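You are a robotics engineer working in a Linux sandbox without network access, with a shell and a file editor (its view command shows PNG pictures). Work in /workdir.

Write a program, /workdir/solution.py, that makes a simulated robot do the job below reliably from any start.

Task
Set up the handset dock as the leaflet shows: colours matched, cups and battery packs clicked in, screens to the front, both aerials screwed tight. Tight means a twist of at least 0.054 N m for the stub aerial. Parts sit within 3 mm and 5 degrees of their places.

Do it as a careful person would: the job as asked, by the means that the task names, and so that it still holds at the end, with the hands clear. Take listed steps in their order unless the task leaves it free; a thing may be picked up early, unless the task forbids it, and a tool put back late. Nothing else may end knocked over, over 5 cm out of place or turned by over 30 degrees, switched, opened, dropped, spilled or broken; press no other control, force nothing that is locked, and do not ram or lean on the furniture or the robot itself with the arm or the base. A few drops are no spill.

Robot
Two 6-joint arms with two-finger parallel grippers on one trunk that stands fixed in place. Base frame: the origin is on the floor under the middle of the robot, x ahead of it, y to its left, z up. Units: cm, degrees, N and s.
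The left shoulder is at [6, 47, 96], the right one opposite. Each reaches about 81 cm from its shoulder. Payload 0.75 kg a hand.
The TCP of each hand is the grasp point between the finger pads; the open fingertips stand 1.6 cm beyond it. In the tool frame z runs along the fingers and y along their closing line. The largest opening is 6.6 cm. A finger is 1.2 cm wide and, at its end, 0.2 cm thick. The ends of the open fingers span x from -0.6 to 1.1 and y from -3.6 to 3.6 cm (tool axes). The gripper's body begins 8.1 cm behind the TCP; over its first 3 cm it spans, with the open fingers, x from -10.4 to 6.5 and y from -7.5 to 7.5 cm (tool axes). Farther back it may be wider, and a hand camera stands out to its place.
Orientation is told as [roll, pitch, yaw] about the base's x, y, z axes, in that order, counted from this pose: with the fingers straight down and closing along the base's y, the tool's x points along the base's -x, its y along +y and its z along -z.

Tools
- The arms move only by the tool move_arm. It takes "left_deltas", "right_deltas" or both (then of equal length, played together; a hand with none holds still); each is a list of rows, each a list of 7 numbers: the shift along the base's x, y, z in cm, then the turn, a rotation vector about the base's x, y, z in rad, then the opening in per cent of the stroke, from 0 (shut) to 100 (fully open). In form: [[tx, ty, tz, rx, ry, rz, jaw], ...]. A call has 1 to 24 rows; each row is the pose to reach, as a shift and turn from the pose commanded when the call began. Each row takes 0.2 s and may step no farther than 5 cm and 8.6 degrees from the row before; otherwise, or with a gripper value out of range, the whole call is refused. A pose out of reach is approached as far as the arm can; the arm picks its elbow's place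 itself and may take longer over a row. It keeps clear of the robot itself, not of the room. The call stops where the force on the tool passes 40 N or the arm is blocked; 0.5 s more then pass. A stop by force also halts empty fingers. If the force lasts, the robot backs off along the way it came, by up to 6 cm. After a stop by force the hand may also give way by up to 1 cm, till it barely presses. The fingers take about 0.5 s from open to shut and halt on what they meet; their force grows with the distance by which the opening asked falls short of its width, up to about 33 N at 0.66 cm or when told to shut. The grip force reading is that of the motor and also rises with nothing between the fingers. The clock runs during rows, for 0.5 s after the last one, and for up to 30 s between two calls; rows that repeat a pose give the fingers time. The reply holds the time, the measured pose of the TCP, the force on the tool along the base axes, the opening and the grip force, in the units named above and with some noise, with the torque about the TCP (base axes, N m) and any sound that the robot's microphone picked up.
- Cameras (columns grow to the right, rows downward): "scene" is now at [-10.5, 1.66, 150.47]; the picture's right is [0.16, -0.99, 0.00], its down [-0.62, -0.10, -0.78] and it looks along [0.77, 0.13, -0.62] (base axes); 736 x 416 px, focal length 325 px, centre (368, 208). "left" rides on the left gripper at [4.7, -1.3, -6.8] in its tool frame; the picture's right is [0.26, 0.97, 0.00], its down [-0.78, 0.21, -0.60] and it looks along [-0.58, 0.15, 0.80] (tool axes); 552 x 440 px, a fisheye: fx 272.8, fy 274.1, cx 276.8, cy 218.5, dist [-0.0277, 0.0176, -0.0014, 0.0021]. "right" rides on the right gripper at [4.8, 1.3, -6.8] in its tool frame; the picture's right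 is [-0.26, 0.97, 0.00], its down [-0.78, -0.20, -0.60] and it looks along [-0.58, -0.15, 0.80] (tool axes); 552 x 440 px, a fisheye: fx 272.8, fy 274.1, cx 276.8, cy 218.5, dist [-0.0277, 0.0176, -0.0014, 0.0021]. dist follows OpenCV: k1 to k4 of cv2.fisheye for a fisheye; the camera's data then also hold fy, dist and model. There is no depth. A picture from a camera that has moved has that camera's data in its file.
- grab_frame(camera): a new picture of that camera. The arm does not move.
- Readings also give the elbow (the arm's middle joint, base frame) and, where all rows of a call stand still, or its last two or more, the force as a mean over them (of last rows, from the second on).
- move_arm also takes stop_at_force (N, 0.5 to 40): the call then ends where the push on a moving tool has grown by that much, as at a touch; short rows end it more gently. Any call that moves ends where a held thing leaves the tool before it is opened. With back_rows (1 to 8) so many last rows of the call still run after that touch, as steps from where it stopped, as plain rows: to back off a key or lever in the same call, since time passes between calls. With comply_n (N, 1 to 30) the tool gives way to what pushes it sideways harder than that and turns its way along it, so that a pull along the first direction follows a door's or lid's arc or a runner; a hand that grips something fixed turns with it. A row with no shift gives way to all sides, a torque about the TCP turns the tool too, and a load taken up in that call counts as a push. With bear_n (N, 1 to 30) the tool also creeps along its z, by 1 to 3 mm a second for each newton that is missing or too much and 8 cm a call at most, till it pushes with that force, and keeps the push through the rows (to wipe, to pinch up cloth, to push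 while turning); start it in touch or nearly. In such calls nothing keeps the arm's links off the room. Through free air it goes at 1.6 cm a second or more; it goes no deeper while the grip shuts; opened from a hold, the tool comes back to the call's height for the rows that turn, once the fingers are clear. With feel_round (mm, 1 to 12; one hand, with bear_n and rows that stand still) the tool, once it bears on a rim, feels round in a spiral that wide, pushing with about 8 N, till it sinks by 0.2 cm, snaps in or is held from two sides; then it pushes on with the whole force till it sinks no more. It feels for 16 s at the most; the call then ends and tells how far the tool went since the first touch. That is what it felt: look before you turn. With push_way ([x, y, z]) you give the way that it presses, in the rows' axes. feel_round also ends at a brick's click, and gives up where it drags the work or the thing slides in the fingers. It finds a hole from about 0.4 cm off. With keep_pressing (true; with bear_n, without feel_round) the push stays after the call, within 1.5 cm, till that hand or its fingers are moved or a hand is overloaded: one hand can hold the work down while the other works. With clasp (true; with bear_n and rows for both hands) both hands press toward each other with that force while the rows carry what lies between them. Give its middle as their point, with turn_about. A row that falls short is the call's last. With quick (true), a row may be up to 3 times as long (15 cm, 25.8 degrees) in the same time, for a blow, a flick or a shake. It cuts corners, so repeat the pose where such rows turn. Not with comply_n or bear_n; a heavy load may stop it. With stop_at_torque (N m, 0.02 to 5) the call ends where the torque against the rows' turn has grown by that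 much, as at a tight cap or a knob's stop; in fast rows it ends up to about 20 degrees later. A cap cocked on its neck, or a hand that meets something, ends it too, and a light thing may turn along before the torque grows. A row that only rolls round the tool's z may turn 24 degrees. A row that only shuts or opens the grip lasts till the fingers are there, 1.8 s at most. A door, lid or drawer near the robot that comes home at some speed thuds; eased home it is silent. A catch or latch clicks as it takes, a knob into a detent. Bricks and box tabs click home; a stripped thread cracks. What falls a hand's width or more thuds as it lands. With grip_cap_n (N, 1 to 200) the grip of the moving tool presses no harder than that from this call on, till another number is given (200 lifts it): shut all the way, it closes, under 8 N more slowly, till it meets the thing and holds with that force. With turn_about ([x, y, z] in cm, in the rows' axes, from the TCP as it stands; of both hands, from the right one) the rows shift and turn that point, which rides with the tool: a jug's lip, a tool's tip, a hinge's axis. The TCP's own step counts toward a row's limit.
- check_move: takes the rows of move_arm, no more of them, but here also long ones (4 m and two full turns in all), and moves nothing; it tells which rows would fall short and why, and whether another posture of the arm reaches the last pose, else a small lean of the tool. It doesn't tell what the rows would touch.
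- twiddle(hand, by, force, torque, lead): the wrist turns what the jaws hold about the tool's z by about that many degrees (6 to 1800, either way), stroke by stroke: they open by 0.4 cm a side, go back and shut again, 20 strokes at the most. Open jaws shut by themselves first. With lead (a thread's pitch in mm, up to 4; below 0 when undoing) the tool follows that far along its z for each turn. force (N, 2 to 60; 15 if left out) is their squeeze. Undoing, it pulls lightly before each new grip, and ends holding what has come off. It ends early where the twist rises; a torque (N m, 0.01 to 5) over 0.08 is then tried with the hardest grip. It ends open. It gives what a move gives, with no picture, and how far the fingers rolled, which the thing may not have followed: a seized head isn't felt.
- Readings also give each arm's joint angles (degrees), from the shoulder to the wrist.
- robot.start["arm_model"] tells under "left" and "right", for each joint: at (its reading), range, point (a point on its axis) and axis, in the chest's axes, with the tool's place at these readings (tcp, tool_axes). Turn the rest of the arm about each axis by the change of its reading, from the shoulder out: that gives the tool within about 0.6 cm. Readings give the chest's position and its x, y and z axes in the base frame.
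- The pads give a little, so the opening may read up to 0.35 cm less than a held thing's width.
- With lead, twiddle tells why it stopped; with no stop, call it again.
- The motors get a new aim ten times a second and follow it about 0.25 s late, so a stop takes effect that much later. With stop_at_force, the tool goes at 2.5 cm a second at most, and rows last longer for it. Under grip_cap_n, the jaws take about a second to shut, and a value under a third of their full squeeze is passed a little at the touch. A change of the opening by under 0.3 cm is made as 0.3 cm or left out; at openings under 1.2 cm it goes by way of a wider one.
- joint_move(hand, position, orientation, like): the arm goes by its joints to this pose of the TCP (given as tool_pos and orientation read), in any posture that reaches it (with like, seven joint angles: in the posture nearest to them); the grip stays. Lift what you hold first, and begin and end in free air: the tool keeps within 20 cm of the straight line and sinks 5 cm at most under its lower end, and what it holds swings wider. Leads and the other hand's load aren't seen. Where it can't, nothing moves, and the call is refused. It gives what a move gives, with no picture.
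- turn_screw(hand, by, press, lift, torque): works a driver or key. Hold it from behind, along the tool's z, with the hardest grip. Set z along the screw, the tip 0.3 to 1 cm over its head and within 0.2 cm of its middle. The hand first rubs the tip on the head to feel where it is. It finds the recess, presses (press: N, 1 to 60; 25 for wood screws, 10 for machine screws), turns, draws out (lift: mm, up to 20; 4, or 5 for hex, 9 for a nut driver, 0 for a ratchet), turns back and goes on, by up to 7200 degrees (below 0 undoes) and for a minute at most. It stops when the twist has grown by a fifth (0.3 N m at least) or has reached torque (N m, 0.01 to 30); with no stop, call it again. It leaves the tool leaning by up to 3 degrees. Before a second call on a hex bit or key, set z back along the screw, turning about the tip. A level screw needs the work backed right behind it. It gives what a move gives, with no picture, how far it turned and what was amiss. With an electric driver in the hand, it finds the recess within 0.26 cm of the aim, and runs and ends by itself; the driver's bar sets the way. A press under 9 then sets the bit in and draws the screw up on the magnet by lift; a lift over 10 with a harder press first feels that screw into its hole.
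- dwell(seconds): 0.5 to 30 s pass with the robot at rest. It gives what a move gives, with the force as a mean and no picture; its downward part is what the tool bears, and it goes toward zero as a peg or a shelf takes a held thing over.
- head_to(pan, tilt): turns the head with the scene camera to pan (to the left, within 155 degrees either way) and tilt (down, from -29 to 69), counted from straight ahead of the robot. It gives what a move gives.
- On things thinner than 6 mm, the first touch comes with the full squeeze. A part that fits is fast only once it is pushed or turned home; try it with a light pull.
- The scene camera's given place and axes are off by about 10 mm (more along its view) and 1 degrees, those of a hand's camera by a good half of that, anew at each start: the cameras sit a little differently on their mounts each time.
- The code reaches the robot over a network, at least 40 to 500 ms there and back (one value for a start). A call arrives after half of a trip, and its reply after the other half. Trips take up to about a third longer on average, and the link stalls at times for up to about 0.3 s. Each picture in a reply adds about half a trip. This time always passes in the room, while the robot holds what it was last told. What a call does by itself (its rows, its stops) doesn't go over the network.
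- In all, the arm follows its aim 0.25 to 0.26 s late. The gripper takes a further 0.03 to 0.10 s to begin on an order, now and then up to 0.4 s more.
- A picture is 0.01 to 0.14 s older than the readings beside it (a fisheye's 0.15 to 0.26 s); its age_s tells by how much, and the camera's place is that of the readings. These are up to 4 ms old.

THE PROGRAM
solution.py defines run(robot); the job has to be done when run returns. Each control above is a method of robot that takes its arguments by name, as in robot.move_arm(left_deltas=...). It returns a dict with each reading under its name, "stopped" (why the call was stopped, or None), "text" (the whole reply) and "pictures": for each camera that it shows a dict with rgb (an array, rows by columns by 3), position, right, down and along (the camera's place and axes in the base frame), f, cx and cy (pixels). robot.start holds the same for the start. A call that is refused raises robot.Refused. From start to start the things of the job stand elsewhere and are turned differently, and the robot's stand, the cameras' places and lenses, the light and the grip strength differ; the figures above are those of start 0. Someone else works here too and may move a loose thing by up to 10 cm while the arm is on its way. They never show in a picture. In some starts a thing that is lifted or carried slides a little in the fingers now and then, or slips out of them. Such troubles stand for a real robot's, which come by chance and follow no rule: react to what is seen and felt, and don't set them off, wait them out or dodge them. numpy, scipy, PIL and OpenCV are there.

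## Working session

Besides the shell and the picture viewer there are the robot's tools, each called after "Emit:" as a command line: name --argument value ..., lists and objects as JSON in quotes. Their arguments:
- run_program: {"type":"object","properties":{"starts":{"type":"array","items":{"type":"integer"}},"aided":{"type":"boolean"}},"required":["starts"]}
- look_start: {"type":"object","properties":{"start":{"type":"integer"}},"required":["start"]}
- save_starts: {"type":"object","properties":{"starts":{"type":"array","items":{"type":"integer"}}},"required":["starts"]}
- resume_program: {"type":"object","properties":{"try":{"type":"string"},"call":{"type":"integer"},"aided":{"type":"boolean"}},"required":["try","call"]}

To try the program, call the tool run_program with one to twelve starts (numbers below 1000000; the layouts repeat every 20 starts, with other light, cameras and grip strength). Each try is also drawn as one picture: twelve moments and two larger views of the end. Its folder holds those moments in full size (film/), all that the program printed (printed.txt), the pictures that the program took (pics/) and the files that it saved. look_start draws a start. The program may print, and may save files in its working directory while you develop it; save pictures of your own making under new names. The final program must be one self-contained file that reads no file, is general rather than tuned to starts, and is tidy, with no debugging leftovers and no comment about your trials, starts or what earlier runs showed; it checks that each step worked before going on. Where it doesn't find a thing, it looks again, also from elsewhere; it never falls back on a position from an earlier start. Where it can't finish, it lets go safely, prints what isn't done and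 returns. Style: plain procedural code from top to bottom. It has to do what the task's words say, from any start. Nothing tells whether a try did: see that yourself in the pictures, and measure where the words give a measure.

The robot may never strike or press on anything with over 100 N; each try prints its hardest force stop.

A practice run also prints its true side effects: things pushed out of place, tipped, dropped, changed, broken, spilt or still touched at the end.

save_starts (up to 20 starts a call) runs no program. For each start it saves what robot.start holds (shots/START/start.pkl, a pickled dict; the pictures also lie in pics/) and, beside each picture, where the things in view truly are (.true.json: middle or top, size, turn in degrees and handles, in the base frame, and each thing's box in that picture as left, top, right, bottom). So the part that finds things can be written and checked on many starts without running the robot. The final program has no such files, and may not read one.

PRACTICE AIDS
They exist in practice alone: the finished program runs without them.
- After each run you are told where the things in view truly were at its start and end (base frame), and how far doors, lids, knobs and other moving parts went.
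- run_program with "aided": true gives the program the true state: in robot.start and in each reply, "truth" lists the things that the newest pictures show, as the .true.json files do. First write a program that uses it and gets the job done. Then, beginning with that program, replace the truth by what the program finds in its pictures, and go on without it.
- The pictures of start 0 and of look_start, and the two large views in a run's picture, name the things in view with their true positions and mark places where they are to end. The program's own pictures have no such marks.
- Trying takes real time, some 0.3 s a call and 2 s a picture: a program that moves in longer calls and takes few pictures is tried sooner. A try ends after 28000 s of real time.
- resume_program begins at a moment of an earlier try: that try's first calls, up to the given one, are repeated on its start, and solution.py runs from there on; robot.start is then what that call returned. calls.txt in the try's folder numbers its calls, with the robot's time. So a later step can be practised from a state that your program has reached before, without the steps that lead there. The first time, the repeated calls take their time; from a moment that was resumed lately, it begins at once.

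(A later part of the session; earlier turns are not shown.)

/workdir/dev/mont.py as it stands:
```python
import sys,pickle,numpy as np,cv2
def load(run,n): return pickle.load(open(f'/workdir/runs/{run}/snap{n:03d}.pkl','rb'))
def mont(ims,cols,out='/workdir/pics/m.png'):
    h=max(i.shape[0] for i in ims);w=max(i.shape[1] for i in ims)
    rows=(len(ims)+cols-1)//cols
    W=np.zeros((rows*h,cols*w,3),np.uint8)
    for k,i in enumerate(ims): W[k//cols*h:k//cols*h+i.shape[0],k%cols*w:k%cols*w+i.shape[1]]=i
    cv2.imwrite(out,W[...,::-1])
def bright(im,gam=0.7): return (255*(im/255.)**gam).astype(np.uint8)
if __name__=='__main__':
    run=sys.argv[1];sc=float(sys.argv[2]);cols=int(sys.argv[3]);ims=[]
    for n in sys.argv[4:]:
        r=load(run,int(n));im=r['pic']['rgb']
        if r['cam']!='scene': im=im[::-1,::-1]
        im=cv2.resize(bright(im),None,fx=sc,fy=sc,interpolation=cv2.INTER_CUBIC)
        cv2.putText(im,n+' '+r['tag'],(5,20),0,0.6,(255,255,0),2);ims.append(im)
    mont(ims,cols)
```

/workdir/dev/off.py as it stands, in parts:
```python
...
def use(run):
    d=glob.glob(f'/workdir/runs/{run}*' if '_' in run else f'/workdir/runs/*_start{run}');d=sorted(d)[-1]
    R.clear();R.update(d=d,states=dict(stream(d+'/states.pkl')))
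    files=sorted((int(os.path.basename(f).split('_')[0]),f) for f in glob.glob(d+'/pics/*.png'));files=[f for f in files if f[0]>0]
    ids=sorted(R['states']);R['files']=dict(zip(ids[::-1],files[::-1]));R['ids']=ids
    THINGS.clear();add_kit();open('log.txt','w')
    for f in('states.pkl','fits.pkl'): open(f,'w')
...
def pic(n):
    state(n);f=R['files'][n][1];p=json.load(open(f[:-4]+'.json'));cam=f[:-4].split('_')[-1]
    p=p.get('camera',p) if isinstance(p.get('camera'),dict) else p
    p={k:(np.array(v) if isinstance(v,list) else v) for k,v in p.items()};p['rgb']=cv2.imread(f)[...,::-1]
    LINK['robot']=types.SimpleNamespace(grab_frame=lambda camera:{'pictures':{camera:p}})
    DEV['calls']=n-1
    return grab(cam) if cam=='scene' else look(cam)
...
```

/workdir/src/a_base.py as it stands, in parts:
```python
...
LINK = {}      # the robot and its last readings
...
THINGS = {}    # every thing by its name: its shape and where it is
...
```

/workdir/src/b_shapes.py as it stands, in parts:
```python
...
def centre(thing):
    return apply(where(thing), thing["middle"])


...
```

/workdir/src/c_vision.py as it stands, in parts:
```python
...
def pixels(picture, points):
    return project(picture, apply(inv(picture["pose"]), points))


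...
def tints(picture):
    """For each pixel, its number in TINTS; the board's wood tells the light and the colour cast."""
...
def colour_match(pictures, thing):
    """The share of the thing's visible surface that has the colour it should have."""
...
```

Emit:
run_program --starts '[40,47,49,43,58,46,48,52]' --aided true

```text
start 40: the program ran to its end; ended at 2014 s after 1241 calls; force stops 0; side effects: none; picture: runs/025_start40/film.png
truly, at the start (base frame, cm): blue handset middle [59.0, 31.5, 76.9], turned -88.0 degrees; blue stylus middle [46.2, -34.9, 81.0], turned -90.0 degrees; green handset middle [59.0, 40.0, 76.9], turned -92.0 degrees; green stylus middle [46.2, -23.9, 81.0], turned -90.0 degrees; yellow handset middle [59.0, 23.0, 76.9], turned -89.0 degrees; yellow stylus middle [46.2, -29.4, 81.0], turned -90.0 degrees; blue cup middle [63.0, -34.0, 77.7], turned -86.0 degrees; battery pack middle [44.5, 26.0, 76.5], turned -93.0 degrees; green cup middle [63.0, -23.5, 77.7], turned -93.0 degrees; battery pack middle [44.5, 18.0, 76.5], turned -88.0 degrees; yellow cup middle [54.5, -29.5, 77.7], turned -88.0 degrees; battery pack middle [44.5, 10.0, 76.5], turned -86.0 degrees; stub aerial middle [53.5, -21.5, 80.2], turned -90.0 degrees; stub aerial middle [53.5, -37.5, 80.2], turned -90.0 degrees; dock board middle [53.0, 1.0, 76.4], turned -90.0 degrees; charging dock middle [56.5, 1.0, 77.6], turned -90.0 degrees
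truly, at the end (base frame, cm): blue handset middle [55.1, 12.2, 85.1], turned 92.0 degrees; blue stylus middle [52.1, 7.4, 81.3], turned -121.0 degrees; green handset middle [55.6, 2.3, 85.1], turned 93.0 degrees; green stylus middle [52.5, -2.6, 81.3], turned -54.0 degrees; yellow handset middle [56.0, -7.6, 85.1], turned 93.0 degrees; yellow stylus middle [52.9, -12.5, 81.3], turned -53.0 degrees; blue cup middle [55.2, 12.3, 79.9], turned -88.0 degrees; battery pack middle [56.9, 2.4, 85.8], turned 93.0 degrees; green cup middle [55.6, 2.3, 79.9], turned -87.0 degrees; battery pack middle [56.4, 12.3, 85.8], turned 92.0 degrees; yellow cup middle [56.1, -7.7, 79.9], turned -87.0 degrees; battery pack middle [57.3, -7.6, 85.8], turned 93.0 degrees; stub aerial middle [59.4, 16.3, 83.4], turned -69.0 degrees; stub aerial middle [60.7, -13.3, 83.4], turned -131.0 degrees; teal t-shirt middle [47.1, -58.6, 78.7], its own corners (two of the hem, then the upper outer ends) [[47.1, -66.6, 75.2], [46.0, -59.2, 75.1], [56.5, -53.7, 75.1], [38.9, -64.0, 75.1]], the middle of its top edge [48.4, -50.2, 75.5], 19% lying open
truly, parts that move: left drawer of the table slides from 0 (shut) to 310 (open) mm: 0 at the start, 0 to 0 on the way, 0 at the end; right drawer of the table slides from 0 (shut) to 310 (open) mm: 0 at the start, 0 to 0 on the way, 0 at the end; brown mailer left front ear turns from 90 (shut) to 0 (open) degrees: -0 at the start, -0 to -0 on the way, -0 at the end
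The dock is set up.

start 47: the program ran to its end; ended at 2304 s after 1329 calls; force stops 0; side effects: none; picture: runs/025_start47/film.png
truly, at the start (base frame, cm): blue handset middle [59.0, 31.5, 76.9], turned -88.0 degrees; blue stylus middle [46.2, -34.9, 81.0], turned -90.0 degrees; green handset middle [60.9, 39.2, 76.9], turned -83.0 degrees; green stylus middle [46.2, -23.9, 81.0], turned -90.0 degrees; yellow handset middle [59.0, 23.0, 76.9], turned -89.0 degrees; yellow stylus middle [46.2, -29.4, 81.0], turned -90.0 degrees; blue cup middle [62.0, -32.2, 77.7], turned -72.0 degrees; battery pack middle [43.6, 24.2, 76.5], turned 89.0 degrees; green cup middle [63.0, -23.5, 77.7], turned -93.0 degrees; battery pack middle [44.5, 18.0, 76.5], turned -88.0 degrees; yellow cup middle [54.5, -29.5, 77.7], turned -88.0 degrees; battery pack middle [44.5, 10.0, 76.5], turned -86.0 degrees; stub aerial middle [53.5, -21.5, 80.2], turned -90.0 degrees; stub aerial middle [53.5, -37.5, 80.2], turned -90.0 degrees; charging dock middle [56.5, 1.0, 77.6], turned -90.0 degrees; dock board middle [53.0, 1.0, 76.4], turned -90.0 degrees
truly, at the end (base frame, cm): blue handset middle [56.0, 11.5, 85.1], turned 91.0 degrees; blue stylus middle [52.9, 6.8, 81.3], turned -122.0 degrees; green handset middle [56.3, 1.6, 85.1], turned 92.0 degrees; green stylus middle [52.7, -3.8, 81.3], turned -55.0 degrees; yellow handset middle [56.5, -8.4, 85.1], turned 92.0 degrees; yellow stylus middle [53.3, -13.8, 81.3], turned -167.0 degrees; blue cup middle [56.1, 11.6, 79.9], turned -89.0 degrees; battery pack middle [57.6, 1.6, 85.8], turned 92.0 degrees; green cup middle [56.3, 1.6, 79.9], turned -88.0 degrees; yellow cup middle [56.5, -8.4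, 79.9], turned -89.0 degrees; battery pack middle [57.9, -8.3, 85.8], turned 92.0 degrees; stub aerial middle [60.4, 15.5, 83.4], turned -154.0 degrees; stub aerial middle [61.1, -14.1, 83.4], turned 29.0 degrees; teal t-shirt middle [47.1, -58.6, 78.7], its own corners (two of the hem, then the upper outer ends) [[47.0, -66.6, 75.2], [46.0, -59.2, 75.1], [56.4, -53.7, 75.1], [38.8, -64.0, 75.1]], the middle of its top edge [48.4, -50.3, 75.5], 19% lying open
truly, parts that move: left drawer of the table slides from 0 (shut) to 310 (open) mm: 0 at the start, 0 to 0 on the way, 0 at the end; right drawer of the table slides from 0 (shut) to 310 (open) mm: 0 at the start, 0 to 0 on the way, 0 at the end; brown mailer left front ear turns from 90 (shut) to 0 (open) degrees: -0 at the start, -0 to -0 on the way, -0 at the end
The dock is set up.

start 49: the program ran to its end; ended at 1892 s after 1231 calls; force stops 0; side effects: none; picture: runs/025_start49/film.png
truly, at the start (base frame, cm): blue handset middle [59.0, 31.5, 76.9], turned -88.0 degrees; blue stylus middle [46.2, -34.9, 81.0], turned -90.0 degrees; green handset middle [57.9, 40.9, 76.9], turned 113.0 degrees; green stylus middle [46.2, -23.9, 81.0], turned -90.0 degrees; yellow handset middle [59.0, 23.0, 76.9], turned -89.0 degrees; yellow stylus middle [46.2, -29.4, 81.0], turned -90.0 degrees; blue cup middle [62.2, -33.3, 77.7], turned -124.0 degrees; battery pack middle [44.5, 26.0, 76.5], turned -93.0 degrees; green cup middle [63.0, -23.5, 77.7], turned -93.0 degrees; battery pack middle [44.5, 18.0, 76.5], turned -88.0 degrees; yellow cup middle [54.5, -29.5, 77.7], turned -88.0 degrees; battery pack middle [44.5, 10.0, 76.5], turned -86.0 degrees; stub aerial middle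 [53.5, -21.5, 80.2], turned -90.0 degrees; stub aerial middle [53.5, -37.5, 80.2], turned -90.0 degrees; dock board middle [53.0, 1.0, 76.4], turned -90.0 degrees; charging dock middle [56.5, 1.0, 77.6], turned -90.0 degrees
truly, at the end (base frame, cm): blue handset middle [56.5, 12.2, 85.1], turned 90.0 degrees; blue stylus middle [53.1, 7.0, 81.3], turned 34.0 degrees; green handset middle [56.5, 2.2, 85.2], turned 90.0 degrees; green stylus middle [52.6, -3.0, 81.3], turned -56.0 degrees; yellow handset middle [56.5, -7.7, 85.1], turned 89.0 degrees; yellow stylus middle [52.8, -13.0, 81.3], turned -146.0 degrees; blue cup middle [56.5, 12.3, 79.9], turned -90.0 degrees; battery pack middle [57.8, 2.2, 85.9], turned 90.0 degrees; green cup middle [56.5, 2.3, 80.0], turned -90.0 degrees; yellow cup middle [56.4, -7.7, 79.9], turned -91.0 degrees; battery pack middle [57.8, -7.7, 85.8], turned 89.0 degrees; stub aerial middle [60.9, 16.1, 83.4], turned -108.0 degrees; stub aerial middle [60.8, -13.5, 83.4], turned 23.0 degrees; teal t-shirt middle [47.1, -58.6, 78.7], its own corners (two of the hem, then the upper outer ends) [[47.0, -66.6, 75.2], [46.0, -59.2, 75.1], [56.4, -53.7, 75.1], [38.8, -64.0, 75.1]], the middle of its top edge [48.4, -50.3, 75.5], 19% lying open
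truly, parts that move: left drawer of the table slides from 0 (shut) to 310 (open) mm: 0 at the start, 0 to 0 on the way, 0 at the end; right drawer of the table slides from 0 (shut) to 310 (open) mm: 0 at the start, 0 to 0 on the way, 0 at the end; brown mailer left front ear turns from 90 (shut) to 0 (open) degrees: -0 at the start, -0 to -0 on the way, -0 at the end
The dock is set up.

start 43: the program ran to its end; ended at 2094 s after 1024 calls; force stops 0; side effects: none; picture: runs/025_start43/film.png
truly, at the start (base frame, cm): blue handset middle [44.0, 26.5, 76.9], turned -88.0 degrees; blue stylus middle [31.2, -39.9, 81.0], turned -90.0 degrees; green handset middle [44.0, 35.0, 76.9], turned -92.0 degrees; green stylus middle [31.2, -28.9, 81.0], turned -90.0 degrees; yellow handset middle [44.0, 18.0, 76.9], turned -89.0 degrees; yellow stylus middle [31.2, -34.4, 81.0], turned -90.0 degrees; blue cup middle [48.0, -39.0, 77.7], turned -86.0 degrees; battery pack middle [29.5, 21.0, 76.5], turned -93.0 degrees; green cup middle [48.0, -28.5, 77.7], turned -93.0 degrees; battery pack middle [29.5, 13.0, 76.5], turned -88.0 degrees; yellow cup middle [39.5, -34.5, 77.7], turned -88.0 degrees; battery pack middle [30.7, 4.8, 76.5], turned 32.0 degrees; stub aerial middle [38.5, -26.5, 80.2], turned -90.0 degrees; stub aerial middle [38.5, -42.5, 80.2], turned -90.0 degrees; charging dock middle [41.5, -4.0, 77.6], turned -90.0 degrees; dock board middle [38.0, -4.0, 76.4], turned -90.0 degrees
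truly, at the end (base frame, cm): blue handset middle [41.5, 7.0, 85.1], turned 90.0 degrees; blue stylus middle [38.1, 2.0, 81.3], turned 113.0 degrees; green handset middle [41.5, -3.0, 85.1], turned 90.0 degrees; green stylus middle [38.2, -8.1, 81.3], turned -37.0 degrees; yellow handset middle [41.5, -13.0, 85.1], turned 90.0 degrees; yellow stylus middle [37.9, -18.0, 81.3], turned -179.0 degrees; blue cup middle [41.5, 7.0, 79.9], turned -90.0 degrees; battery pack middle [42.8, -3.0, 85.8], turned 90.0 degrees; green cup middle [41.5, -3.0, 79.9], turned -90.0 degrees; battery pack middle [42.8, 7.0, 85.8], turned 90.0 degrees; yellow cup middle [41.5, -13.0, 79.9], turned -90.0 degrees; battery pack middle [42.8, -13.0, 85.8], turned 90.0 degrees; stub aerial middle [45.9, 10.8, 83.4], turned -153.0 degrees; stub aerial middle [45.9, -18.8, 83.4], turned -27.0 degrees; teal t-shirt middle [32.1, -63.6, 78.7], its own corners (two of the hem, then the upper outer ends) [[32.0, -71.6, 75.2], [30.9, -64.2, 75.1], [41.4, -58.7, 75.1], [23.8, -69.0, 75.1]], the middle of its top edge [33.4, -55.2, 75.5], 19% lying open; washcloth middle [53.0, -59.8, 77.2], its own corners [[51.9, -64.6, 75.3], [59.1, -55.8, 75.3], [49.6, -57.7, 78.9], [43.7, -66.8, 75.3]], 28% lying open
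The dock is set up.

start 58: the program ran to its end; ended at 1640 s after 937 calls; force stops 0; side effects: none; picture: runs/025_start58/film.png
truly, at the start (base frame, cm): blue handset middle [44.0, 31.5, 76.9], turned -88.0 degrees; blue stylus middle [31.2, -34.9, 81.0], turned -90.0 degrees; green handset middle [44.0, 40.0, 76.9], turned -92.0 degrees; green stylus middle [31.2, -23.9, 81.0], turned -90.0 degrees; yellow handset middle [44.0, 23.0, 76.9], turned -89.0 degrees; yellow stylus middle [31.2, -29.4, 81.0], turned -90.0 degrees; blue cup middle [48.0, -34.0, 77.7], turned -86.0 degrees; battery pack middle [29.5, 26.0, 76.5], turned -93.0 degrees; green cup middle [48.0, -23.5, 77.7], turned -93.0 degrees; battery pack middle [29.5, 18.0, 76.5], turned -88.0 degrees; yellow cup middle [39.5, -29.5, 77.7], turned -88.0 degrees; battery pack middle [29.5, 10.0, 76.5], turned -86.0 degrees; stub aerial middle [38.5, -21.5, 80.2], turned -90.0 degrees; stub aerial middle [38.5, -37.5, 80.2], turned -90.0 degrees; charging dock middle [41.5, 1.0, 77.6], turned -90.0 degrees; dock board middle [38.0, 1.0, 76.4], turned -90.0 degrees
truly, at the end (base frame, cm): blue handset middle [41.5, 11.9, 85.1], turned 89.0 degrees; blue stylus middle [31.5, -34.5, 80.9], turned -92.0 degrees; green handset middle [41.5, 1.9, 85.1], turned 90.0 degrees; green stylus middle [31.5, -23.5, 80.9], turned -93.0 degrees; yellow handset middle [41.7, 25.0, 76.9], turned -90.0 degrees; yellow stylus middle [31.5, -29.0, 80.9], turned -93.0 degrees; blue cup middle [41.5, 11.9, 79.9], turned -90.0 degrees; battery pack middle [43.4, 2.0, 85.8], turned 91.0 degrees; green cup middle [41.5, 1.9, 79.9], turned -90.0 degrees; battery pack middle [43.3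, 11.9, 85.8], turned 90.0 degrees; yellow cup middle [41.5, -8.1, 79.9], turned -90.0 degrees; battery pack middle [32.3, 15.5, 76.5], turned 172.0 degrees; stub aerial middle [38.5, -21.5, 80.2], turned -90.0 degrees; stub aerial middle [38.5, -37.5, 80.2], turned -90.0 degrees; teal t-shirt middle [32.1, -58.6, 78.7], its own corners (two of the hem, then the upper outer ends) [[32.0, -66.6, 75.2], [31.0, -59.2, 75.1], [41.4, -53.7, 75.1], [23.8, -64.0, 75.1]], the middle of its top edge [33.4, -50.2, 75.5], 19% lying open; washcloth middle [53.0, -54.8, 77.2], its own corners [[51.9, -59.6, 75.3], [59.1, -50.8, 75.3], [49.6, -52.7, 78.9], [43.7, -61.8, 75.3]], 28% lying open
Not done: the yellow handset, the green handset's pack, the blue handset's pack, the yellow handset's pack, the green stylus, the blue stylus, the yellow stylus, the left aerial, the right aerial

start 46: the program ran to its end; ended at 1859 s after 1007 calls; force stops 0; side effects: none; picture: runs/025_start46/film.png
truly, at the start (base frame, cm): blue handset middle [49.0, 31.5, 76.9], turned -88.0 degrees; blue stylus middle [36.2, -34.9, 81.0], turned -90.0 degrees; green handset middle [49.0, 40.0, 76.9], turned -92.0 degrees; green stylus middle [36.2, -23.9, 81.0], turned -90.0 degrees; yellow handset middle [49.0, 23.0, 76.9], turned -89.0 degrees; yellow stylus middle [36.2, -29.4, 81.0], turned -90.0 degrees; blue cup middle [53.0, -34.0, 77.7], turned -86.0 degrees; battery pack middle [33.4, 25.1, 76.5], turned 179.0 degrees; green cup middle [53.0, -23.5, 77.7], turned -93.0 degrees; battery pack middle [34.5, 18.0, 76.5], turned -88.0 degrees; yellow cup middle [44.5, -29.5, 77.7], turned -88.0 degrees; battery pack middle [34.5, 10.0, 76.5], turned -86.0 degrees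; stub aerial middle [43.5, -21.5, 80.2], turned -90.0 degrees; stub aerial middle [43.5, -37.5, 80.2], turned -90.0 degrees; charging dock middle [46.5, 1.0, 77.6], turned -90.0 degrees; dock board middle [43.0, 1.0, 76.4], turned -90.0 degrees
truly, at the end (base frame, cm): blue handset middle [46.2, 12.1, 85.1], turned 91.0 degrees; blue stylus middle [43.0, 7.3, 81.3], turned 12.0 degrees; green handset middle [46.4, 2.2, 85.2], turned 91.0 degrees; green stylus middle [42.9, -2.8, 81.3], turned -58.0 degrees; yellow handset middle [46.5, -7.8, 85.1], turned 91.0 degrees; yellow stylus middle [43.3, -12.9, 81.3], turned -33.0 degrees; blue cup middle [46.2, 12.2, 79.9], turned -89.0 degrees; battery pack middle [47.7, 2.2, 85.9], turned 91.0 degrees; green cup middle [46.3, 2.2, 80.0], turned -89.0 degrees; yellow cup middle [46.5, -7.8, 79.9], turned -89.0 degrees; battery pack middle [47.8, -7.8, 85.8], turned 91.0 degrees; stub aerial middle [50.6, 16.1, 83.4], turned -101.0 degrees; stub aerial middle [51.0, -13.5, 83.4], turned -125.0 degrees; teal t-shirt middle [37.1, -58.6, 78.7], its own corners (two of the hem, then the upper outer ends) [[37.1, -66.6, 75.2], [36.0, -59.2, 75.1], [46.5, -53.7, 75.1], [28.9, -64.0, 75.1]], the middle of its top edge [38.4, -50.2, 75.5], 19% lying open; washcloth middle [58.0, -54.8, 77.2], its own corners [[56.9, -59.6, 75.3], [64.1, -50.8, 75.3], [54.6, -52.7, 78.9], [48.7, -61.8, 75.3]], 28% lying open
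truly, parts that move: left drawer of the table slides from 0 (shut) to 310 (open) mm: 0 at the start, 0 to 0 on the way, 0 at the end; right drawer of the table slides from 0 (shut) to 310 (open) mm: 0 at the start, 0 to 0 on the way, 0 at the end
The dock is set up.

start 48: the program ran to its end; ended at 2290 s after 1146 calls; force stops 0; side effects: none; picture: runs/025_start48/film.png
truly, at the start (base frame, cm): blue handset middle [49.0, 36.5, 76.9], turned -88.0 degrees; blue stylus middle [36.2, -29.9, 81.0], turned -90.0 degrees; green handset middle [49.0, 45.0, 76.9], turned -92.0 degrees; green stylus middle [36.2, -18.9, 81.0], turned -90.0 degrees; yellow handset middle [49.0, 28.0, 76.9], turned -89.0 degrees; yellow stylus middle [36.2, -24.4, 81.0], turned -90.0 degrees; blue cup middle [53.9, -30.2, 77.7], turned -55.0 degrees; battery pack middle [32.5, 31.7, 76.5], turned 144.0 degrees; green cup middle [53.0, -18.5, 77.7], turned -93.0 degrees; battery pack middle [34.5, 23.0, 76.5], turned -88.0 degrees; yellow cup middle [44.5, -24.5, 77.7], turned -88.0 degrees; battery pack middle [34.5, 15.0, 76.5], turned -86.0 degrees; stub aerial middle [43.5, -16.5, 80.2], turned -90.0 degrees; stub aerial middle [43.5, -32.5, 80.2], turned -90.0 degrees; charging dock middle [46.5, 6.0, 77.6], turned -90.0 degrees; dock board middle [43.0, 6.0, 76.4], turned -90.0 degrees
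truly, at the end (base frame, cm): blue handset middle [45.9, 16.9, 85.1], turned 91.0 degrees; blue stylus middle [42.7, 11.9, 81.3], turned -145.0 degrees; green handset middle [46.1, 6.9, 85.1], turned 91.0 degrees; green stylus middle [42.5, 1.8, 81.3], turned -55.0 degrees; yellow handset middle [46.2, -3.0, 85.1], turned 91.0 degrees; yellow stylus middle [43.1, -7.9, 81.3], turned -78.0 degrees; blue cup middle [45.9, 16.9, 79.9], turned -89.0 degrees; green cup middle [46.1, 6.9, 79.9], turned -89.0 degrees; yellow cup middle [46.3, -3.1, 79.9], turned -89.0 degrees; battery pack middle [47.5, -3.0, 85.8], turned 91.0 degrees; stub aerial middle [50.2, 20.8, 83.4], turned -130.0 degrees; stub aerial middle [50.8, -8.8, 83.4], turned -68.0 degrees; teal t-shirt middle [37.1, -53.6, 78.7], its own corners (two of the hem, then the upper outer ends) [[37.0, -61.6, 75.2], [36.0, -54.2, 75.1], [46.4, -48.7, 75.1], [28.8, -59.0, 75.1]], the middle of its top edge [38.4, -45.2, 75.5], 19% lying open; washcloth middle [58.0, -49.8, 77.2], its own corners [[56.9, -54.6, 75.3], [64.1, -45.8, 75.3], [54.6, -47.7, 78.9], [48.7, -56.8, 75.3]], 28% lying open
truly, parts that move: left drawer of the table slides from 0 (shut) to 310 (open) mm: 0 at the start, 0 to 0 on the way, 0 at the end; right drawer of the table slides from 0 (shut) to 310 (open) mm: 0 at the start, 0 to 0 on the way, 0 at the end; brown mailer left front ear turns from 90 (shut) to 0 (open) degrees: -0 at the start, -0 to -0 on the way, -0 at the end
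The dock is set up.

start 52: the program ran to its end; ended at 2665 s after 1339 calls; force stops 0; side effects: none; picture: runs/025_start52/film.png
truly, at the start (base frame, cm): blue handset middle [49.0, 26.5, 76.9], turned -88.0 degrees; blue stylus middle [36.2, -39.9, 81.0], turned -90.0 degrees; green handset middle [49.0, 35.0, 76.9], turned -92.0 degrees; green stylus middle [36.2, -28.9, 81.0], turned -90.0 degrees; yellow handset middle [49.0, 18.0, 76.9], turned -89.0 degrees; yellow stylus middle [36.2, -34.4, 81.0], turned -90.0 degrees; blue cup middle [53.0, -39.0, 77.7], turned -86.0 degrees; battery pack middle [34.5, 21.0, 76.5], turned -93.0 degrees; green cup middle [53.0, -28.5, 77.7], turned -93.0 degrees; battery pack middle [33.7, 11.6, 76.5], turned 77.0 degrees; yellow cup middle [43.5, -33.1, 77.7], turned 179.0 degrees; battery pack middle [34.5, 5.0, 76.5], turned -86.0 degrees; stub aerial middle [43.5, -26.5, 80.2], turned -90.0 degrees; stub aerial middle [43.5, -42.5, 80.2], turned -90.0 degrees; charging dock middle [46.5, -4.0, 77.6], turned -90.0 degrees; dock board middle [43.0, -4.0, 76.4], turned -90.0 degrees
truly, at the end (base frame, cm): blue handset middle [44.8, 7.2, 85.1], turned 94.0 degrees; blue stylus middle [41.5, 2.0, 81.3], turned -176.0 degrees; green handset middle [45.5, -2.8, 85.1], turned 94.0 degrees; green stylus middle [42.5, -7.7, 81.3], turned -75.0 degrees; yellow handset middle [46.2, -12.7, 85.1], turned 94.0 degrees; yellow stylus middle [43.2, -17.7, 81.3], turned 15.0 degrees; blue cup middle [44.8, 7.2, 79.9], turned -86.0 degrees; battery pack middle [46.8, -2.7, 85.8], turned 94.0 degrees; green cup middle [45.5, -2.8, 79.9], turned -86.0 degrees; battery pack middle [46.1,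 7.2, 85.8], turned 94.0 degrees; yellow cup middle [46.2, -12.7, 79.9], turned -86.0 degrees; battery pack middle [47.5, -12.6, 85.8], turned 94.0 degrees; stub aerial middle [48.9, 11.3, 83.4], turned -119.0 degrees; stub aerial middle [51.0, -18.2, 83.4], turned -10.0 degrees; teal t-shirt middle [37.1, -63.6, 78.7], its own corners (two of the hem, then the upper outer ends) [[37.0, -71.6, 75.2], [35.9, -64.2, 75.1], [46.4, -58.7, 75.1], [28.8, -69.0, 75.1]], the middle of its top edge [38.4, -55.2, 75.5], 19% lying open; washcloth middle [58.0, -59.8, 77.2], its own corners [[56.9, -64.6, 75.3], [64.1, -55.8, 75.3], [54.6, -57.7, 78.9], [48.7, -66.8, 75.3]], 28% lying open
truly, parts that move: left drawer of the table slides from 0 (shut) to 310 (open) mm: 0 at the start, 0 to 0 on the way, 0 at the end; right drawer of the table slides from 0 (shut) to 310 (open) mm: 0 at the start, 0 to 0 on the way, 0 at the end
The dock is set up.
```

```bash
cd /workdir; cat > dev/sm.py <<'E'
import sys,re,glob
for d in sorted(glob.glob(f'/workdir/runs/{sys.argv[1]}_start*')):
    out=[];cur={};t0=0
    for l in open(d+'/log.txt'):
        m=re.match(r'\[(\d+) (\d+)s cpu(\d+)\]\s+(.*)',l)
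        if not m: continue
        n,t,s=int(m[1]),int(m[2]),m[4]
        for key,tag in (('plan ','p'),('ATTEMPT','a'),('NOPICK','NOPICK'),('FORGET','F'),('ASIDE','ASIDE'),('stroke','s'),('PINCH','P'),('FOUND','found'),('arc ','arc')):
            if s.startswith(key): cur[tag]=cur.get(tag,0)+1
        if s.startswith('!!'):
            for key in ('left the tool','thud','crack','blocked','force','reach'):
                if key in s: cur[key]=cur.get(key,0)+1
        if s.startswith(('DONE','END')):
            name=''.join(w[0] if i==0 else w[:4] for i,w in enumerate(s.split()[2:])) if s.startswith('DONE') else 'END'
            name=name.replace('handpack','pack')
            out.append(f"{name[:7]}@{n}({' '.join(k+str(v) for k,v in cur.items())})");cur={};t0=t
    print(d.split('/')[-1],' '.join(out))
E
python3 dev/sm.py 025
```

```text
025_start40 tdockan@68() gcup@125(p2 a1) bcup@190(p2 a1) ycup@245(p2 a1) ghand@349(p4 a3) bhand@439(p4 a2) yhand@558(p5 a2) gpack@577(P1) bpack@591(P1) ypack@607(P1) gstyl@638(p1 a1) bstyl@670(p1 a1) ystyl@699(p1 a1) laeri@970(p2 a2 arc1 s40) raeri@1233(p1 a1 arc1 s44) END@1235()
025_start43 tdockan@71() gcup@103(p1 a1) bcup@137(p1 a1) ycup@171(p1 a1) ghand@417(p5 a15 ASIDE1) bhand@504(p4 a2) yhand@594(p4 a2) gpack@608(P1) bpack@623(P1) ypack@639(P1) gstyl@668(p1 a1) bstyl@699(p1 a1) ystyl@727(p1 a1) laeri@893(p2 a1 arc2 s20) raeri@1015(p1 a2 arc1 s17) END@1018()
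025_start46 tdockan@67() gcup@100(p1 a1) bcup@162(p2 a1) ycup@195(p1 a1) ghand@282(p4 a2) bhand@368(p4 a2) yhand@457(p4 a2) gpack@474(P1) bpack@488(P1) ypack@503(P1) gstyl@533(p1 a1) bstyl@568(p1 a1) ystyl@598(p1 a1) laeri@787(p2 a1 arc1 s28) raeri@999(p3 a3 ASIDE2 arc1 s21) END@1001()
025_start47 tdockan@68() gcup@127(p2 a1) bcup@191(p2 a1) ycup@246(p2 a1) ghand@329(p4 a2) bhand@411(p4 a2) yhand@523(p5 a2) gpack@645(P5 p2 a1) bpack@661(P1) ypack@676(P1) gstyl@710(p1 a1) bstyl@742(p1 a1) ystyl@774(p1 a1) laeri@1084(p2 a2 arc1 s47) raeri@1321(p1 a1 arc1 s40) END@1323()
025_start48 tdockan@68() gcup@105(p1 a1) bcup@164(p2 a1) ycup@197(p1 a1) ghand@286(p4 a2) bhand@374(p4 a2) yhand@470(p4 a2) gpack@488(P1) bpack@503(P1) ypack@521(P1) gstyl@552(p1 a1) bstyl@790(p2 F5 NOPICK1 found4 a1) ystyl@820(p1 a1) laeri@969(p2 a1 arc1 s20) raeri@1138(p1 a1 arc1 s23) END@1140()
025_start49 tdockan@71() gcup@133(p3 NOPICK1 a1) bcup@197(p2 a1) ycup@255(p2 a1) ghand@339(p4 a2) bhand@422(p4 a2) yhand@540(p5 a2) gpack@559(P1) bpack@576(P1) ypack@591(P1) gstyl@623(p1 a1) bstyl@656(p1 a1) ystyl@693(p2 NOPICK1 a1) laeri@988(p2 a3 arc1 s42) raeri@1223(p1 a1 arc1 s41) END@1225()
025_start52 tdockan@342(F2 found2) gcup@376(p1 a1) bcup@434(p2 a1) ycup@490(p2 a1) ghand@574(p4 a2) bhand@661(p4 a2) yhand@757(p4 a2) gpack@772(P1) bpack@788(P1) ypack@804(P1) gstyl@831(p1 a1) bstyl@861(p1 a1) ystyl@895(p1 a1) laeri@1136(p2 a2 arc1 s35) raeri@1330(p2 a2 ASIDE1 arc2 s21) END@1333()
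025_start58 tdockan@70() gcup@103(p1 a1) bcup@160(p2 a1) ycup@194(p1 a1) ghand@280(p4 a2) bhand@372(p6 NOPICK2 a2) END@931(p24 ASIDE19 left the tool4 F8 found4 thud1)
```

View /workdir/runs/025_start58/film.png

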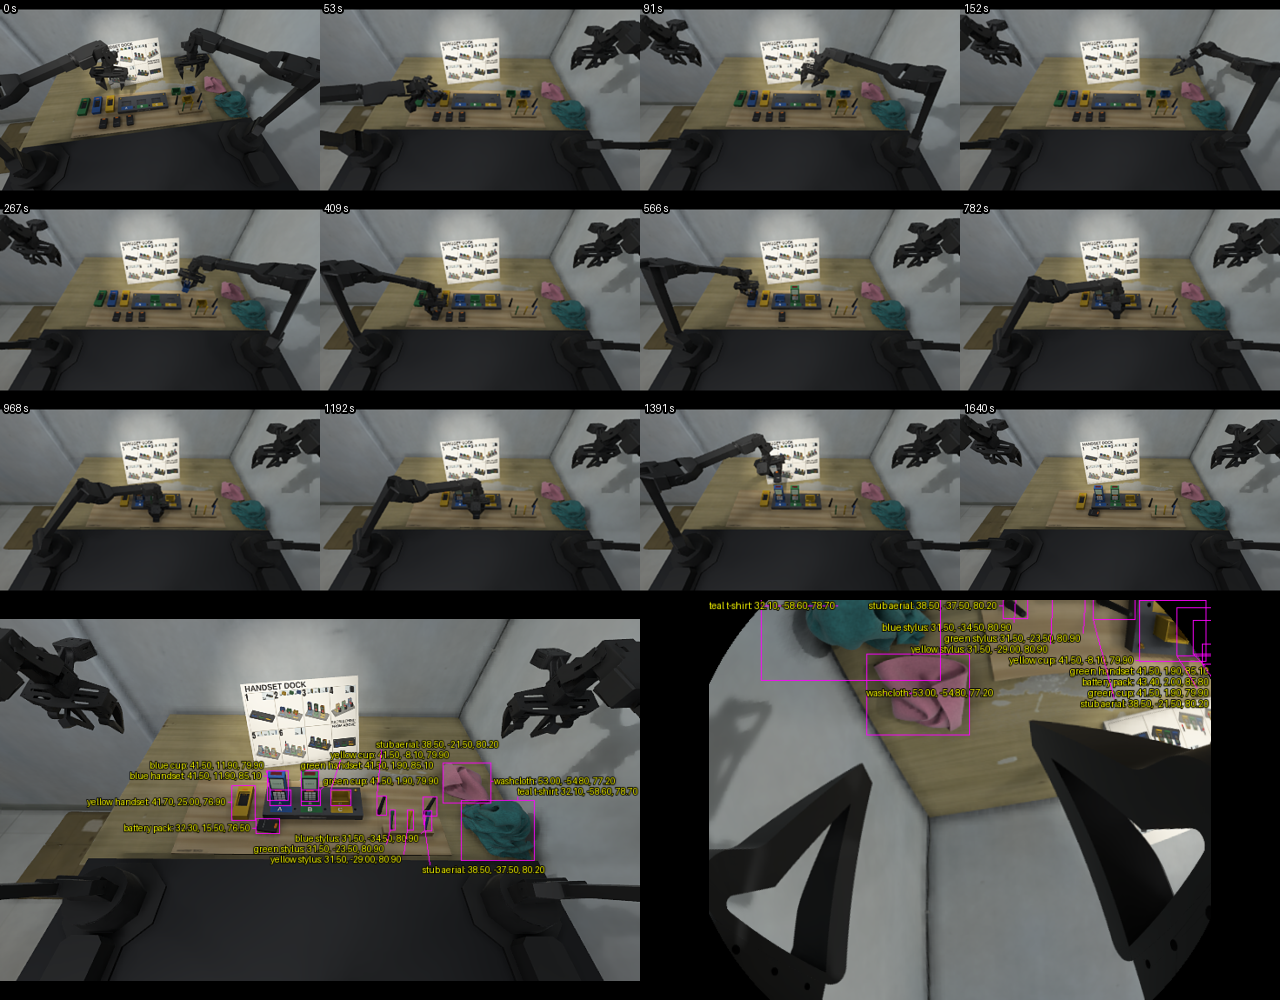

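```bash
cd /workdir; awk '/DONE the blue handset/{p=1} p' runs/025_start58/log.txt | grep -vE " down " | head -60 | cut -c1-200
```

```text
[372 656s cpu48] DONE the blue handset
[372 656s cpu48] plan pack 3 left total 0.33 pick 0.01 place 0.12 to [ 3.13 22.07  3.06] [1. 0. 0.] grasp [1.58 0.   0.01] dir [-0.26 -0.02 -0.97] [-0.26 -0.01 -0.97] [-28.  40.  81. -10.  71. 150.]
[372 656s cpu48] plan pack 3 left total 0.33 pick 0.01 place 0.12 to [ 3.13 22.07  3.06] [1. 0. 0.] grasp [1.58 0.   0.01] dir [-0.26 -0.02 -0.97] [-0.26 -0.01 -0.97] [-28.  40.  81. -10.  71. 150.]
[376 669s cpu48]     fit 156 [376] | pack 3 0.85 136 [-0.09  0.06 -0.01] [ 0.  -0.  -0.4] cam [ 0.   -0.    0.13] [-0.   0.1  0. ]
[376 669s cpu48]       TRUTH  pack 3 [-12.    9.    0.9] mine-true [-0.15 -0.01 -0.  ] yaw 4.0 tilt 0
[380 674s cpu48]     fit 157 [380] | pack 3 0.83 143 [-0.02 -0.03  0.  ] [ 0.  -0.1  0.1] cam [ 0.    0.   -0.01] [-0.   0.1 -0. ]
[380 674s cpu48]       TRUTH  pack 3 [-12.    9.    0.9] mine-true [-0.17 -0.04 -0.  ] yaw 4.0 tilt 0
[387 688s cpu48]     fit 158 [387] | pack 3 0.69 99 [-0.03 -0.01  0.01] [-0.1 -0.1  0. ] cam [ 0.  0. -0.] [ 0. -0. -0.]
[387 688s cpu48]       TRUTH  pack 3 [ 3.3 21.9  7.6] mine-true [-0.22  0.07 -0.15] yaw 1.0 tilt 0
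[387 688s cpu48]     fit 159 [387] | pack 3 0.16 92 [0.02 0.   0.05] [ 0.  -1.8  0.1] cam [-0. -0. -0.] [-0.  0. -0.]
[387 688s cpu48]       TRUTH  pack 3 [ 3.3 21.9  7.6] mine-true [-0.74  0.33 -2.21] yaw 1.0 tilt 0
[387 688s cpu48]     fit 160 [387] | pack 3 0.13 118 [-0.08 -0.03 -0.06] [-0.1 -0.1 -0.9] cam [0. 0. 0.] [ 0. -0. -0.]
[387 688s cpu48]       TRUTH  pack 3 [ 3.3 21.9  7.6] mine-true [ 0.18  0.29 -1.35] yaw 1.0 tilt 0
[387 688s cpu48]     fit 161 [387] | pack 3 0.07 105 [ 0.17 -0.   -0.07] [-0.1  1.5 -0.3] cam [-0.  0.  0.] [0. 0. 0.]
[387 688s cpu48]       TRUTH  pack 3 [ 3.3 21.9  7.6] mine-true [ 0.58  0.34 -0.81] yaw 1.0 tilt 0
[387 688s cpu48]     fit 162 [387] | pack 3 0.12 81 [ 0.1   0.01 -0.06] [-0.1  0.9 -0. ] cam [-0. -0.  0.] [-0.  0.  0.]
[387 688s cpu48]       TRUTH  pack 3 [ 3.3 21.9  7.6] mine-true [-0.03  0.12 -1.12] yaw 1.0 tilt 0
[387 688s cpu48] ASIDE pack 3 4.09
[390 697s cpu49]     fit 163 [390] | pack 3 0.81 100 [-0.07 -0.01 -0.37] [ 0.1 -2.4  0.1] cam [0. 0. 0.] [ 0.  0. -0.]
[390 697s cpu49]       TRUTH  pack 3 [-12.6  -0.3   5.5] mine-true [-0.12 -0.   -0.22] yaw -1.0 tilt 0
[399 709s cpu49] plan pack 3 left total 0.39 pick 0.01 place 0.12 to [ 3.13 22.07  3.06] [1. 0. 0.] grasp [1.58 0.   0.01] dir [-0.26  0.   -0.97] [-0.26 -0.01 -0.97] [-28.  40.  81. -10.  72. 150.]
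[401 711s cpu49]     fit 164 [401] | pack 3 0.84 136 [-0.04  0.03 -0.01] [ 0.  -0.  -0.8] cam [ 0.   -0.    0.12] [-0.   0.1  0. ]
[401 711s cpu49]       TRUTH  pack 3 [-12.5   0.    0.9] mine-true [-0.07  0.03  0.  ] yaw -1.0 tilt 0
[405 715s cpu49]     fit 165 [405] | pack 3 0.71 143 [-0.05  0.01  0.  ] [ 0. -0. -0.] cam [ 0.   -0.   -0.03] [-0.  0.  0.]
[405 715s cpu49]       TRUTH  pack 3 [-12.5   0.    0.9] mine-true [-0.12  0.04  0.01] yaw -1.0 tilt 0
[405 715s cpu49]     fit 166 [405] | pack 3 0.71 143 [ 0.31  0.47 -0.  ] [ 0.  -0.   1.7] cam [-0.01 -0.02  0.  ] [-0.  0.  0.]
[405 715s cpu49]       TRUTH  pack 3 [-12.5   0.    0.9] mine-true [-0.13  0.03  0.04] yaw -1.0 tilt 0
[405 715s cpu49]     fit 167 [405] | pack 3 0.71 143 [0.52 0.49 0.  ] [ 0. -0.  1.] cam [-0.02 -0.02 -0.05] [-0.  0.  0.]
[405 715s cpu49]       TRUTH  pack 3 [-12.5   0.    0.9] mine-true [-0.15  0.02 -0.02] yaw -1.0 tilt 0
[405 715s cpu49]     fit 168 [405] | pack 3 0.71 143 [0.17 0.45 0.  ] [ 0. -0.  3.] cam [-0.01 -0.02 -0.06] [-0.  0.  0.]
[405 715s cpu49]       TRUTH  pack 3 [-12.5   0.    0.9] mine-true [-0.13  0.03 -0.02] yaw -1.0 tilt 0
[405 715s cpu49]     fit 169 [405] | pack 3 0.72 143 [0.18 0.45 0.  ] [ 0. -0.  3.] cam [-0.01 -0.02 -0.04] [-0.  0.  0.]
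[405 715s cpu49]       TRUTH  pack 3 [-12.5   0.    0.9] mine-true [-0.12  0.02 -0.01] yaw -1.0 tilt 0
[414 732s cpu50]     fit 170 [414] | pack 3 0.68 100 [-0.24 -0.01 -0.35] [-0.1  0.8 -0.7] cam [0. 0. 0.] [0. 0. 0.]
[414 732s cpu50]       TRUTH  pack 3 [ 2.8 22.1  7.1] mine-true [-0.16  0.01 -0.11] yaw 0.0 tilt 2
[414 732s cpu50]     fit 171 [414] | pack 3 0.06 69 [-0.22 -0.    0.11] [ 0.2 -1.1  0.3] cam [ 0.  0. -0.] [-0. -0. -0.]
[414 732s cpu50]       TRUTH  pack 3 [ 2.8 22.1  7.1] mine-true [-0.    0.05  3.2 ] yaw 0.0 tilt 2
[414 732s cpu50]     fit 172 [414] | pack 3 0.18 55 [ 0.   -0.01 -0.11] [-0.   1.1 -0.1] cam [-0.  0.  0.] [ 0.  0. -0.]
[414 732s cpu50]       TRUTH  pack 3 [ 2.8 22.1  7.1] mine-true [ 0.79 -0.05 -0.17] yaw 0.0 tilt 2
[414 732s cpu50]     fit 173 [414] | pack 3 0.10 111 [ 0.05  0.02 -0.01] [-0.2 -0.2  0. ] cam [-0. -0.  0.] [-0.  0.  0.]
[414 732s cpu50]       TRUTH  pack 3 [ 2.8 22.1  7.1] mine-true [-0.2   0.14 -1.54] yaw 0.0 tilt 2
[414 732s cpu50]     fit 174 [414] | pack 3 0.18 140 [0.21 0.09 0.11] [-0.3  1.2 -0.1] cam [-0. -0. -0.] [-0.  0.  0.]
[414 732s cpu50]       TRUTH  pack 3 [ 2.8 22.1  7.1] mine-true [ 0.68  0.46 -2.6 ] yaw 0.0 tilt 2
[414 732s cpu50] ASIDE pack 3 4.09
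[417 740s cpu50]     fit 175 [417] | pack 3 0.71 100 [-0.35  0.05 -0.58] [ 0.7  5.1 -1.8] cam [ 0. -0.  0.] [-0.  0.  0.]
[417 740s cpu50]       TRUTH  pack 3 [-12.8  -0.2   4.9] mine-true [-0.21  0.11  0.05] yaw 0.0 tilt 3
[417 740s cpu50]     fit 176 [417] | pack 3 0.26 105 [-0.11  0.02 -0.  ] [ 0.3 -0.5  0.7] cam [ 0. -0.  0.] [-0. -0. -0.]
[417 740s cpu50]       TRUTH  pack 3 [-12.8  -0.2   4.9] mine-true [-0.39 -0.29 -0.09] yaw 0.0 tilt 3
[417 740s cpu50]     fit 177 [417] | pack 3 0.32 98 [-0.03  0.03  0.12] [ 0.  -1.2  0.2] cam [ 0. -0. -0.] [-0. -0.  0.]
[417 740s cpu50]       TRUTH  pack 3 [-12.8  -0.2   4.9] mine-true [-0.26  0.15  0.11] yaw 0.0 tilt 3
[417 740s cpu50]     fit 178 [417] | pack 3 0.09 93 [0.07 0.04 0.17] [ 0.1 -2.1  0.6] cam [-0. -0. -0.] [-0. -0.  0.]
[417 740s cpu50]       TRUTH  pack 3 [-12.8  -0.2   4.9] mine-true [-1.64 -0.09  0.83] yaw 0.0 tilt 3
[417 740s cpu50]     fit 179 [417] | pack 3 0.36 72 [ 0.14 -0.08 -0.33] [-0.4  3.7 -1.1] cam [-0.  0.  0.] [ 0.  0. -0.]
[417 740s cpu50]       TRUTH  pack 3 [-12.8  -0.2   4.9] mine-true [-0.27  0.05  1.22] yaw 0.0 tilt 3
[426 753s cpu50] plan pack 3 left total 0.39 pick 0.01 place 0.12 to [ 3.13 22.07  3.06] [1. 0. 0.] grasp [1.58 0.   0.01] dir [-0.26  0.   -0.97] [-0.26 -0.01 -0.97] [-28.  40.  81. -10.  72. 150.]
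[428 754s cpu50]     fit 180 [428] | pack 3 0.85 136 [ 0.03 -0.08 -0.01] [ 0.  -0.   0.8] cam [-0.    0.    0.13] [-0.   0.1 -0. ]
[428 754s cpu50]       TRUTH  pack 3 [-12.3  -0.1   0.9] mine-true [-0.11  0.03  0.  ] yaw 1.0 tilt 0
[432 759s cpu50]     fit 181 [432] | pack 3 0.74 143 [-0.02 -0.    0.  ] [ 0.  -0.1  0. ] cam [ 0.    0.   -0.02] [-0.  0. -0.]
[432 759s cpu50]       TRUTH  pack 3 [-12.3  -0.1   0.9] mine-true [-0.13  0.03  0.  ] yaw 1.0 tilt 0
[432 759s cpu51]     fit 182 [432] | pack 3 0.75 143 [0.2  0.47 0.  ] [ 0.  -0.  -2.7] cam [-0.01 -0.02 -0.01] [-0.  0.  0.]
```

```bash
cd /workdir/dev; cat > tint.py <<'E'
import sys
from off import *
use(sys.argv[1]); name=sys.argv[2]; ims=[]
pal=np.array([(128,128,128),(0,0,255),(0,200,0),(255,255,0),(0,0,0),(255,120,0)],np.uint8)
for n in map(int,sys.argv[3:]):
    p=pic(n); t=THINGS[name]; tt=tints(p)
    q=pixels(p,centre(t)).astype(int)
    print(n,'match',colour_match([p],t),'light',LINK['light'],'px',np.exp(np.median(p['log'][q[1]-5:q[1]+5,q[0]-5:q[0]+5].reshape(-1,3),0)-LINK['light'])-10)
    ims+= [(255*(p['rgb']/255.)**0.7).astype(np.uint8), pal[tt]]
h=[np.hstack(ims[k:k+2]) for k in range(0,len(ims),2)]
cv2.imwrite('/workdir/pics/m.png',np.vstack(h)[...,::-1])
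E
python3 tint.py 025_start58 "pack 3" 387 414
```

```text
387 match 0.3346055979643766 light [-0.04 -0.04 -0.03] px [90.34 90.75 87.98]
414 match 0.268733850129199 light [0.02 0.02 0.04] px [91.22 91.94 88.71]
```

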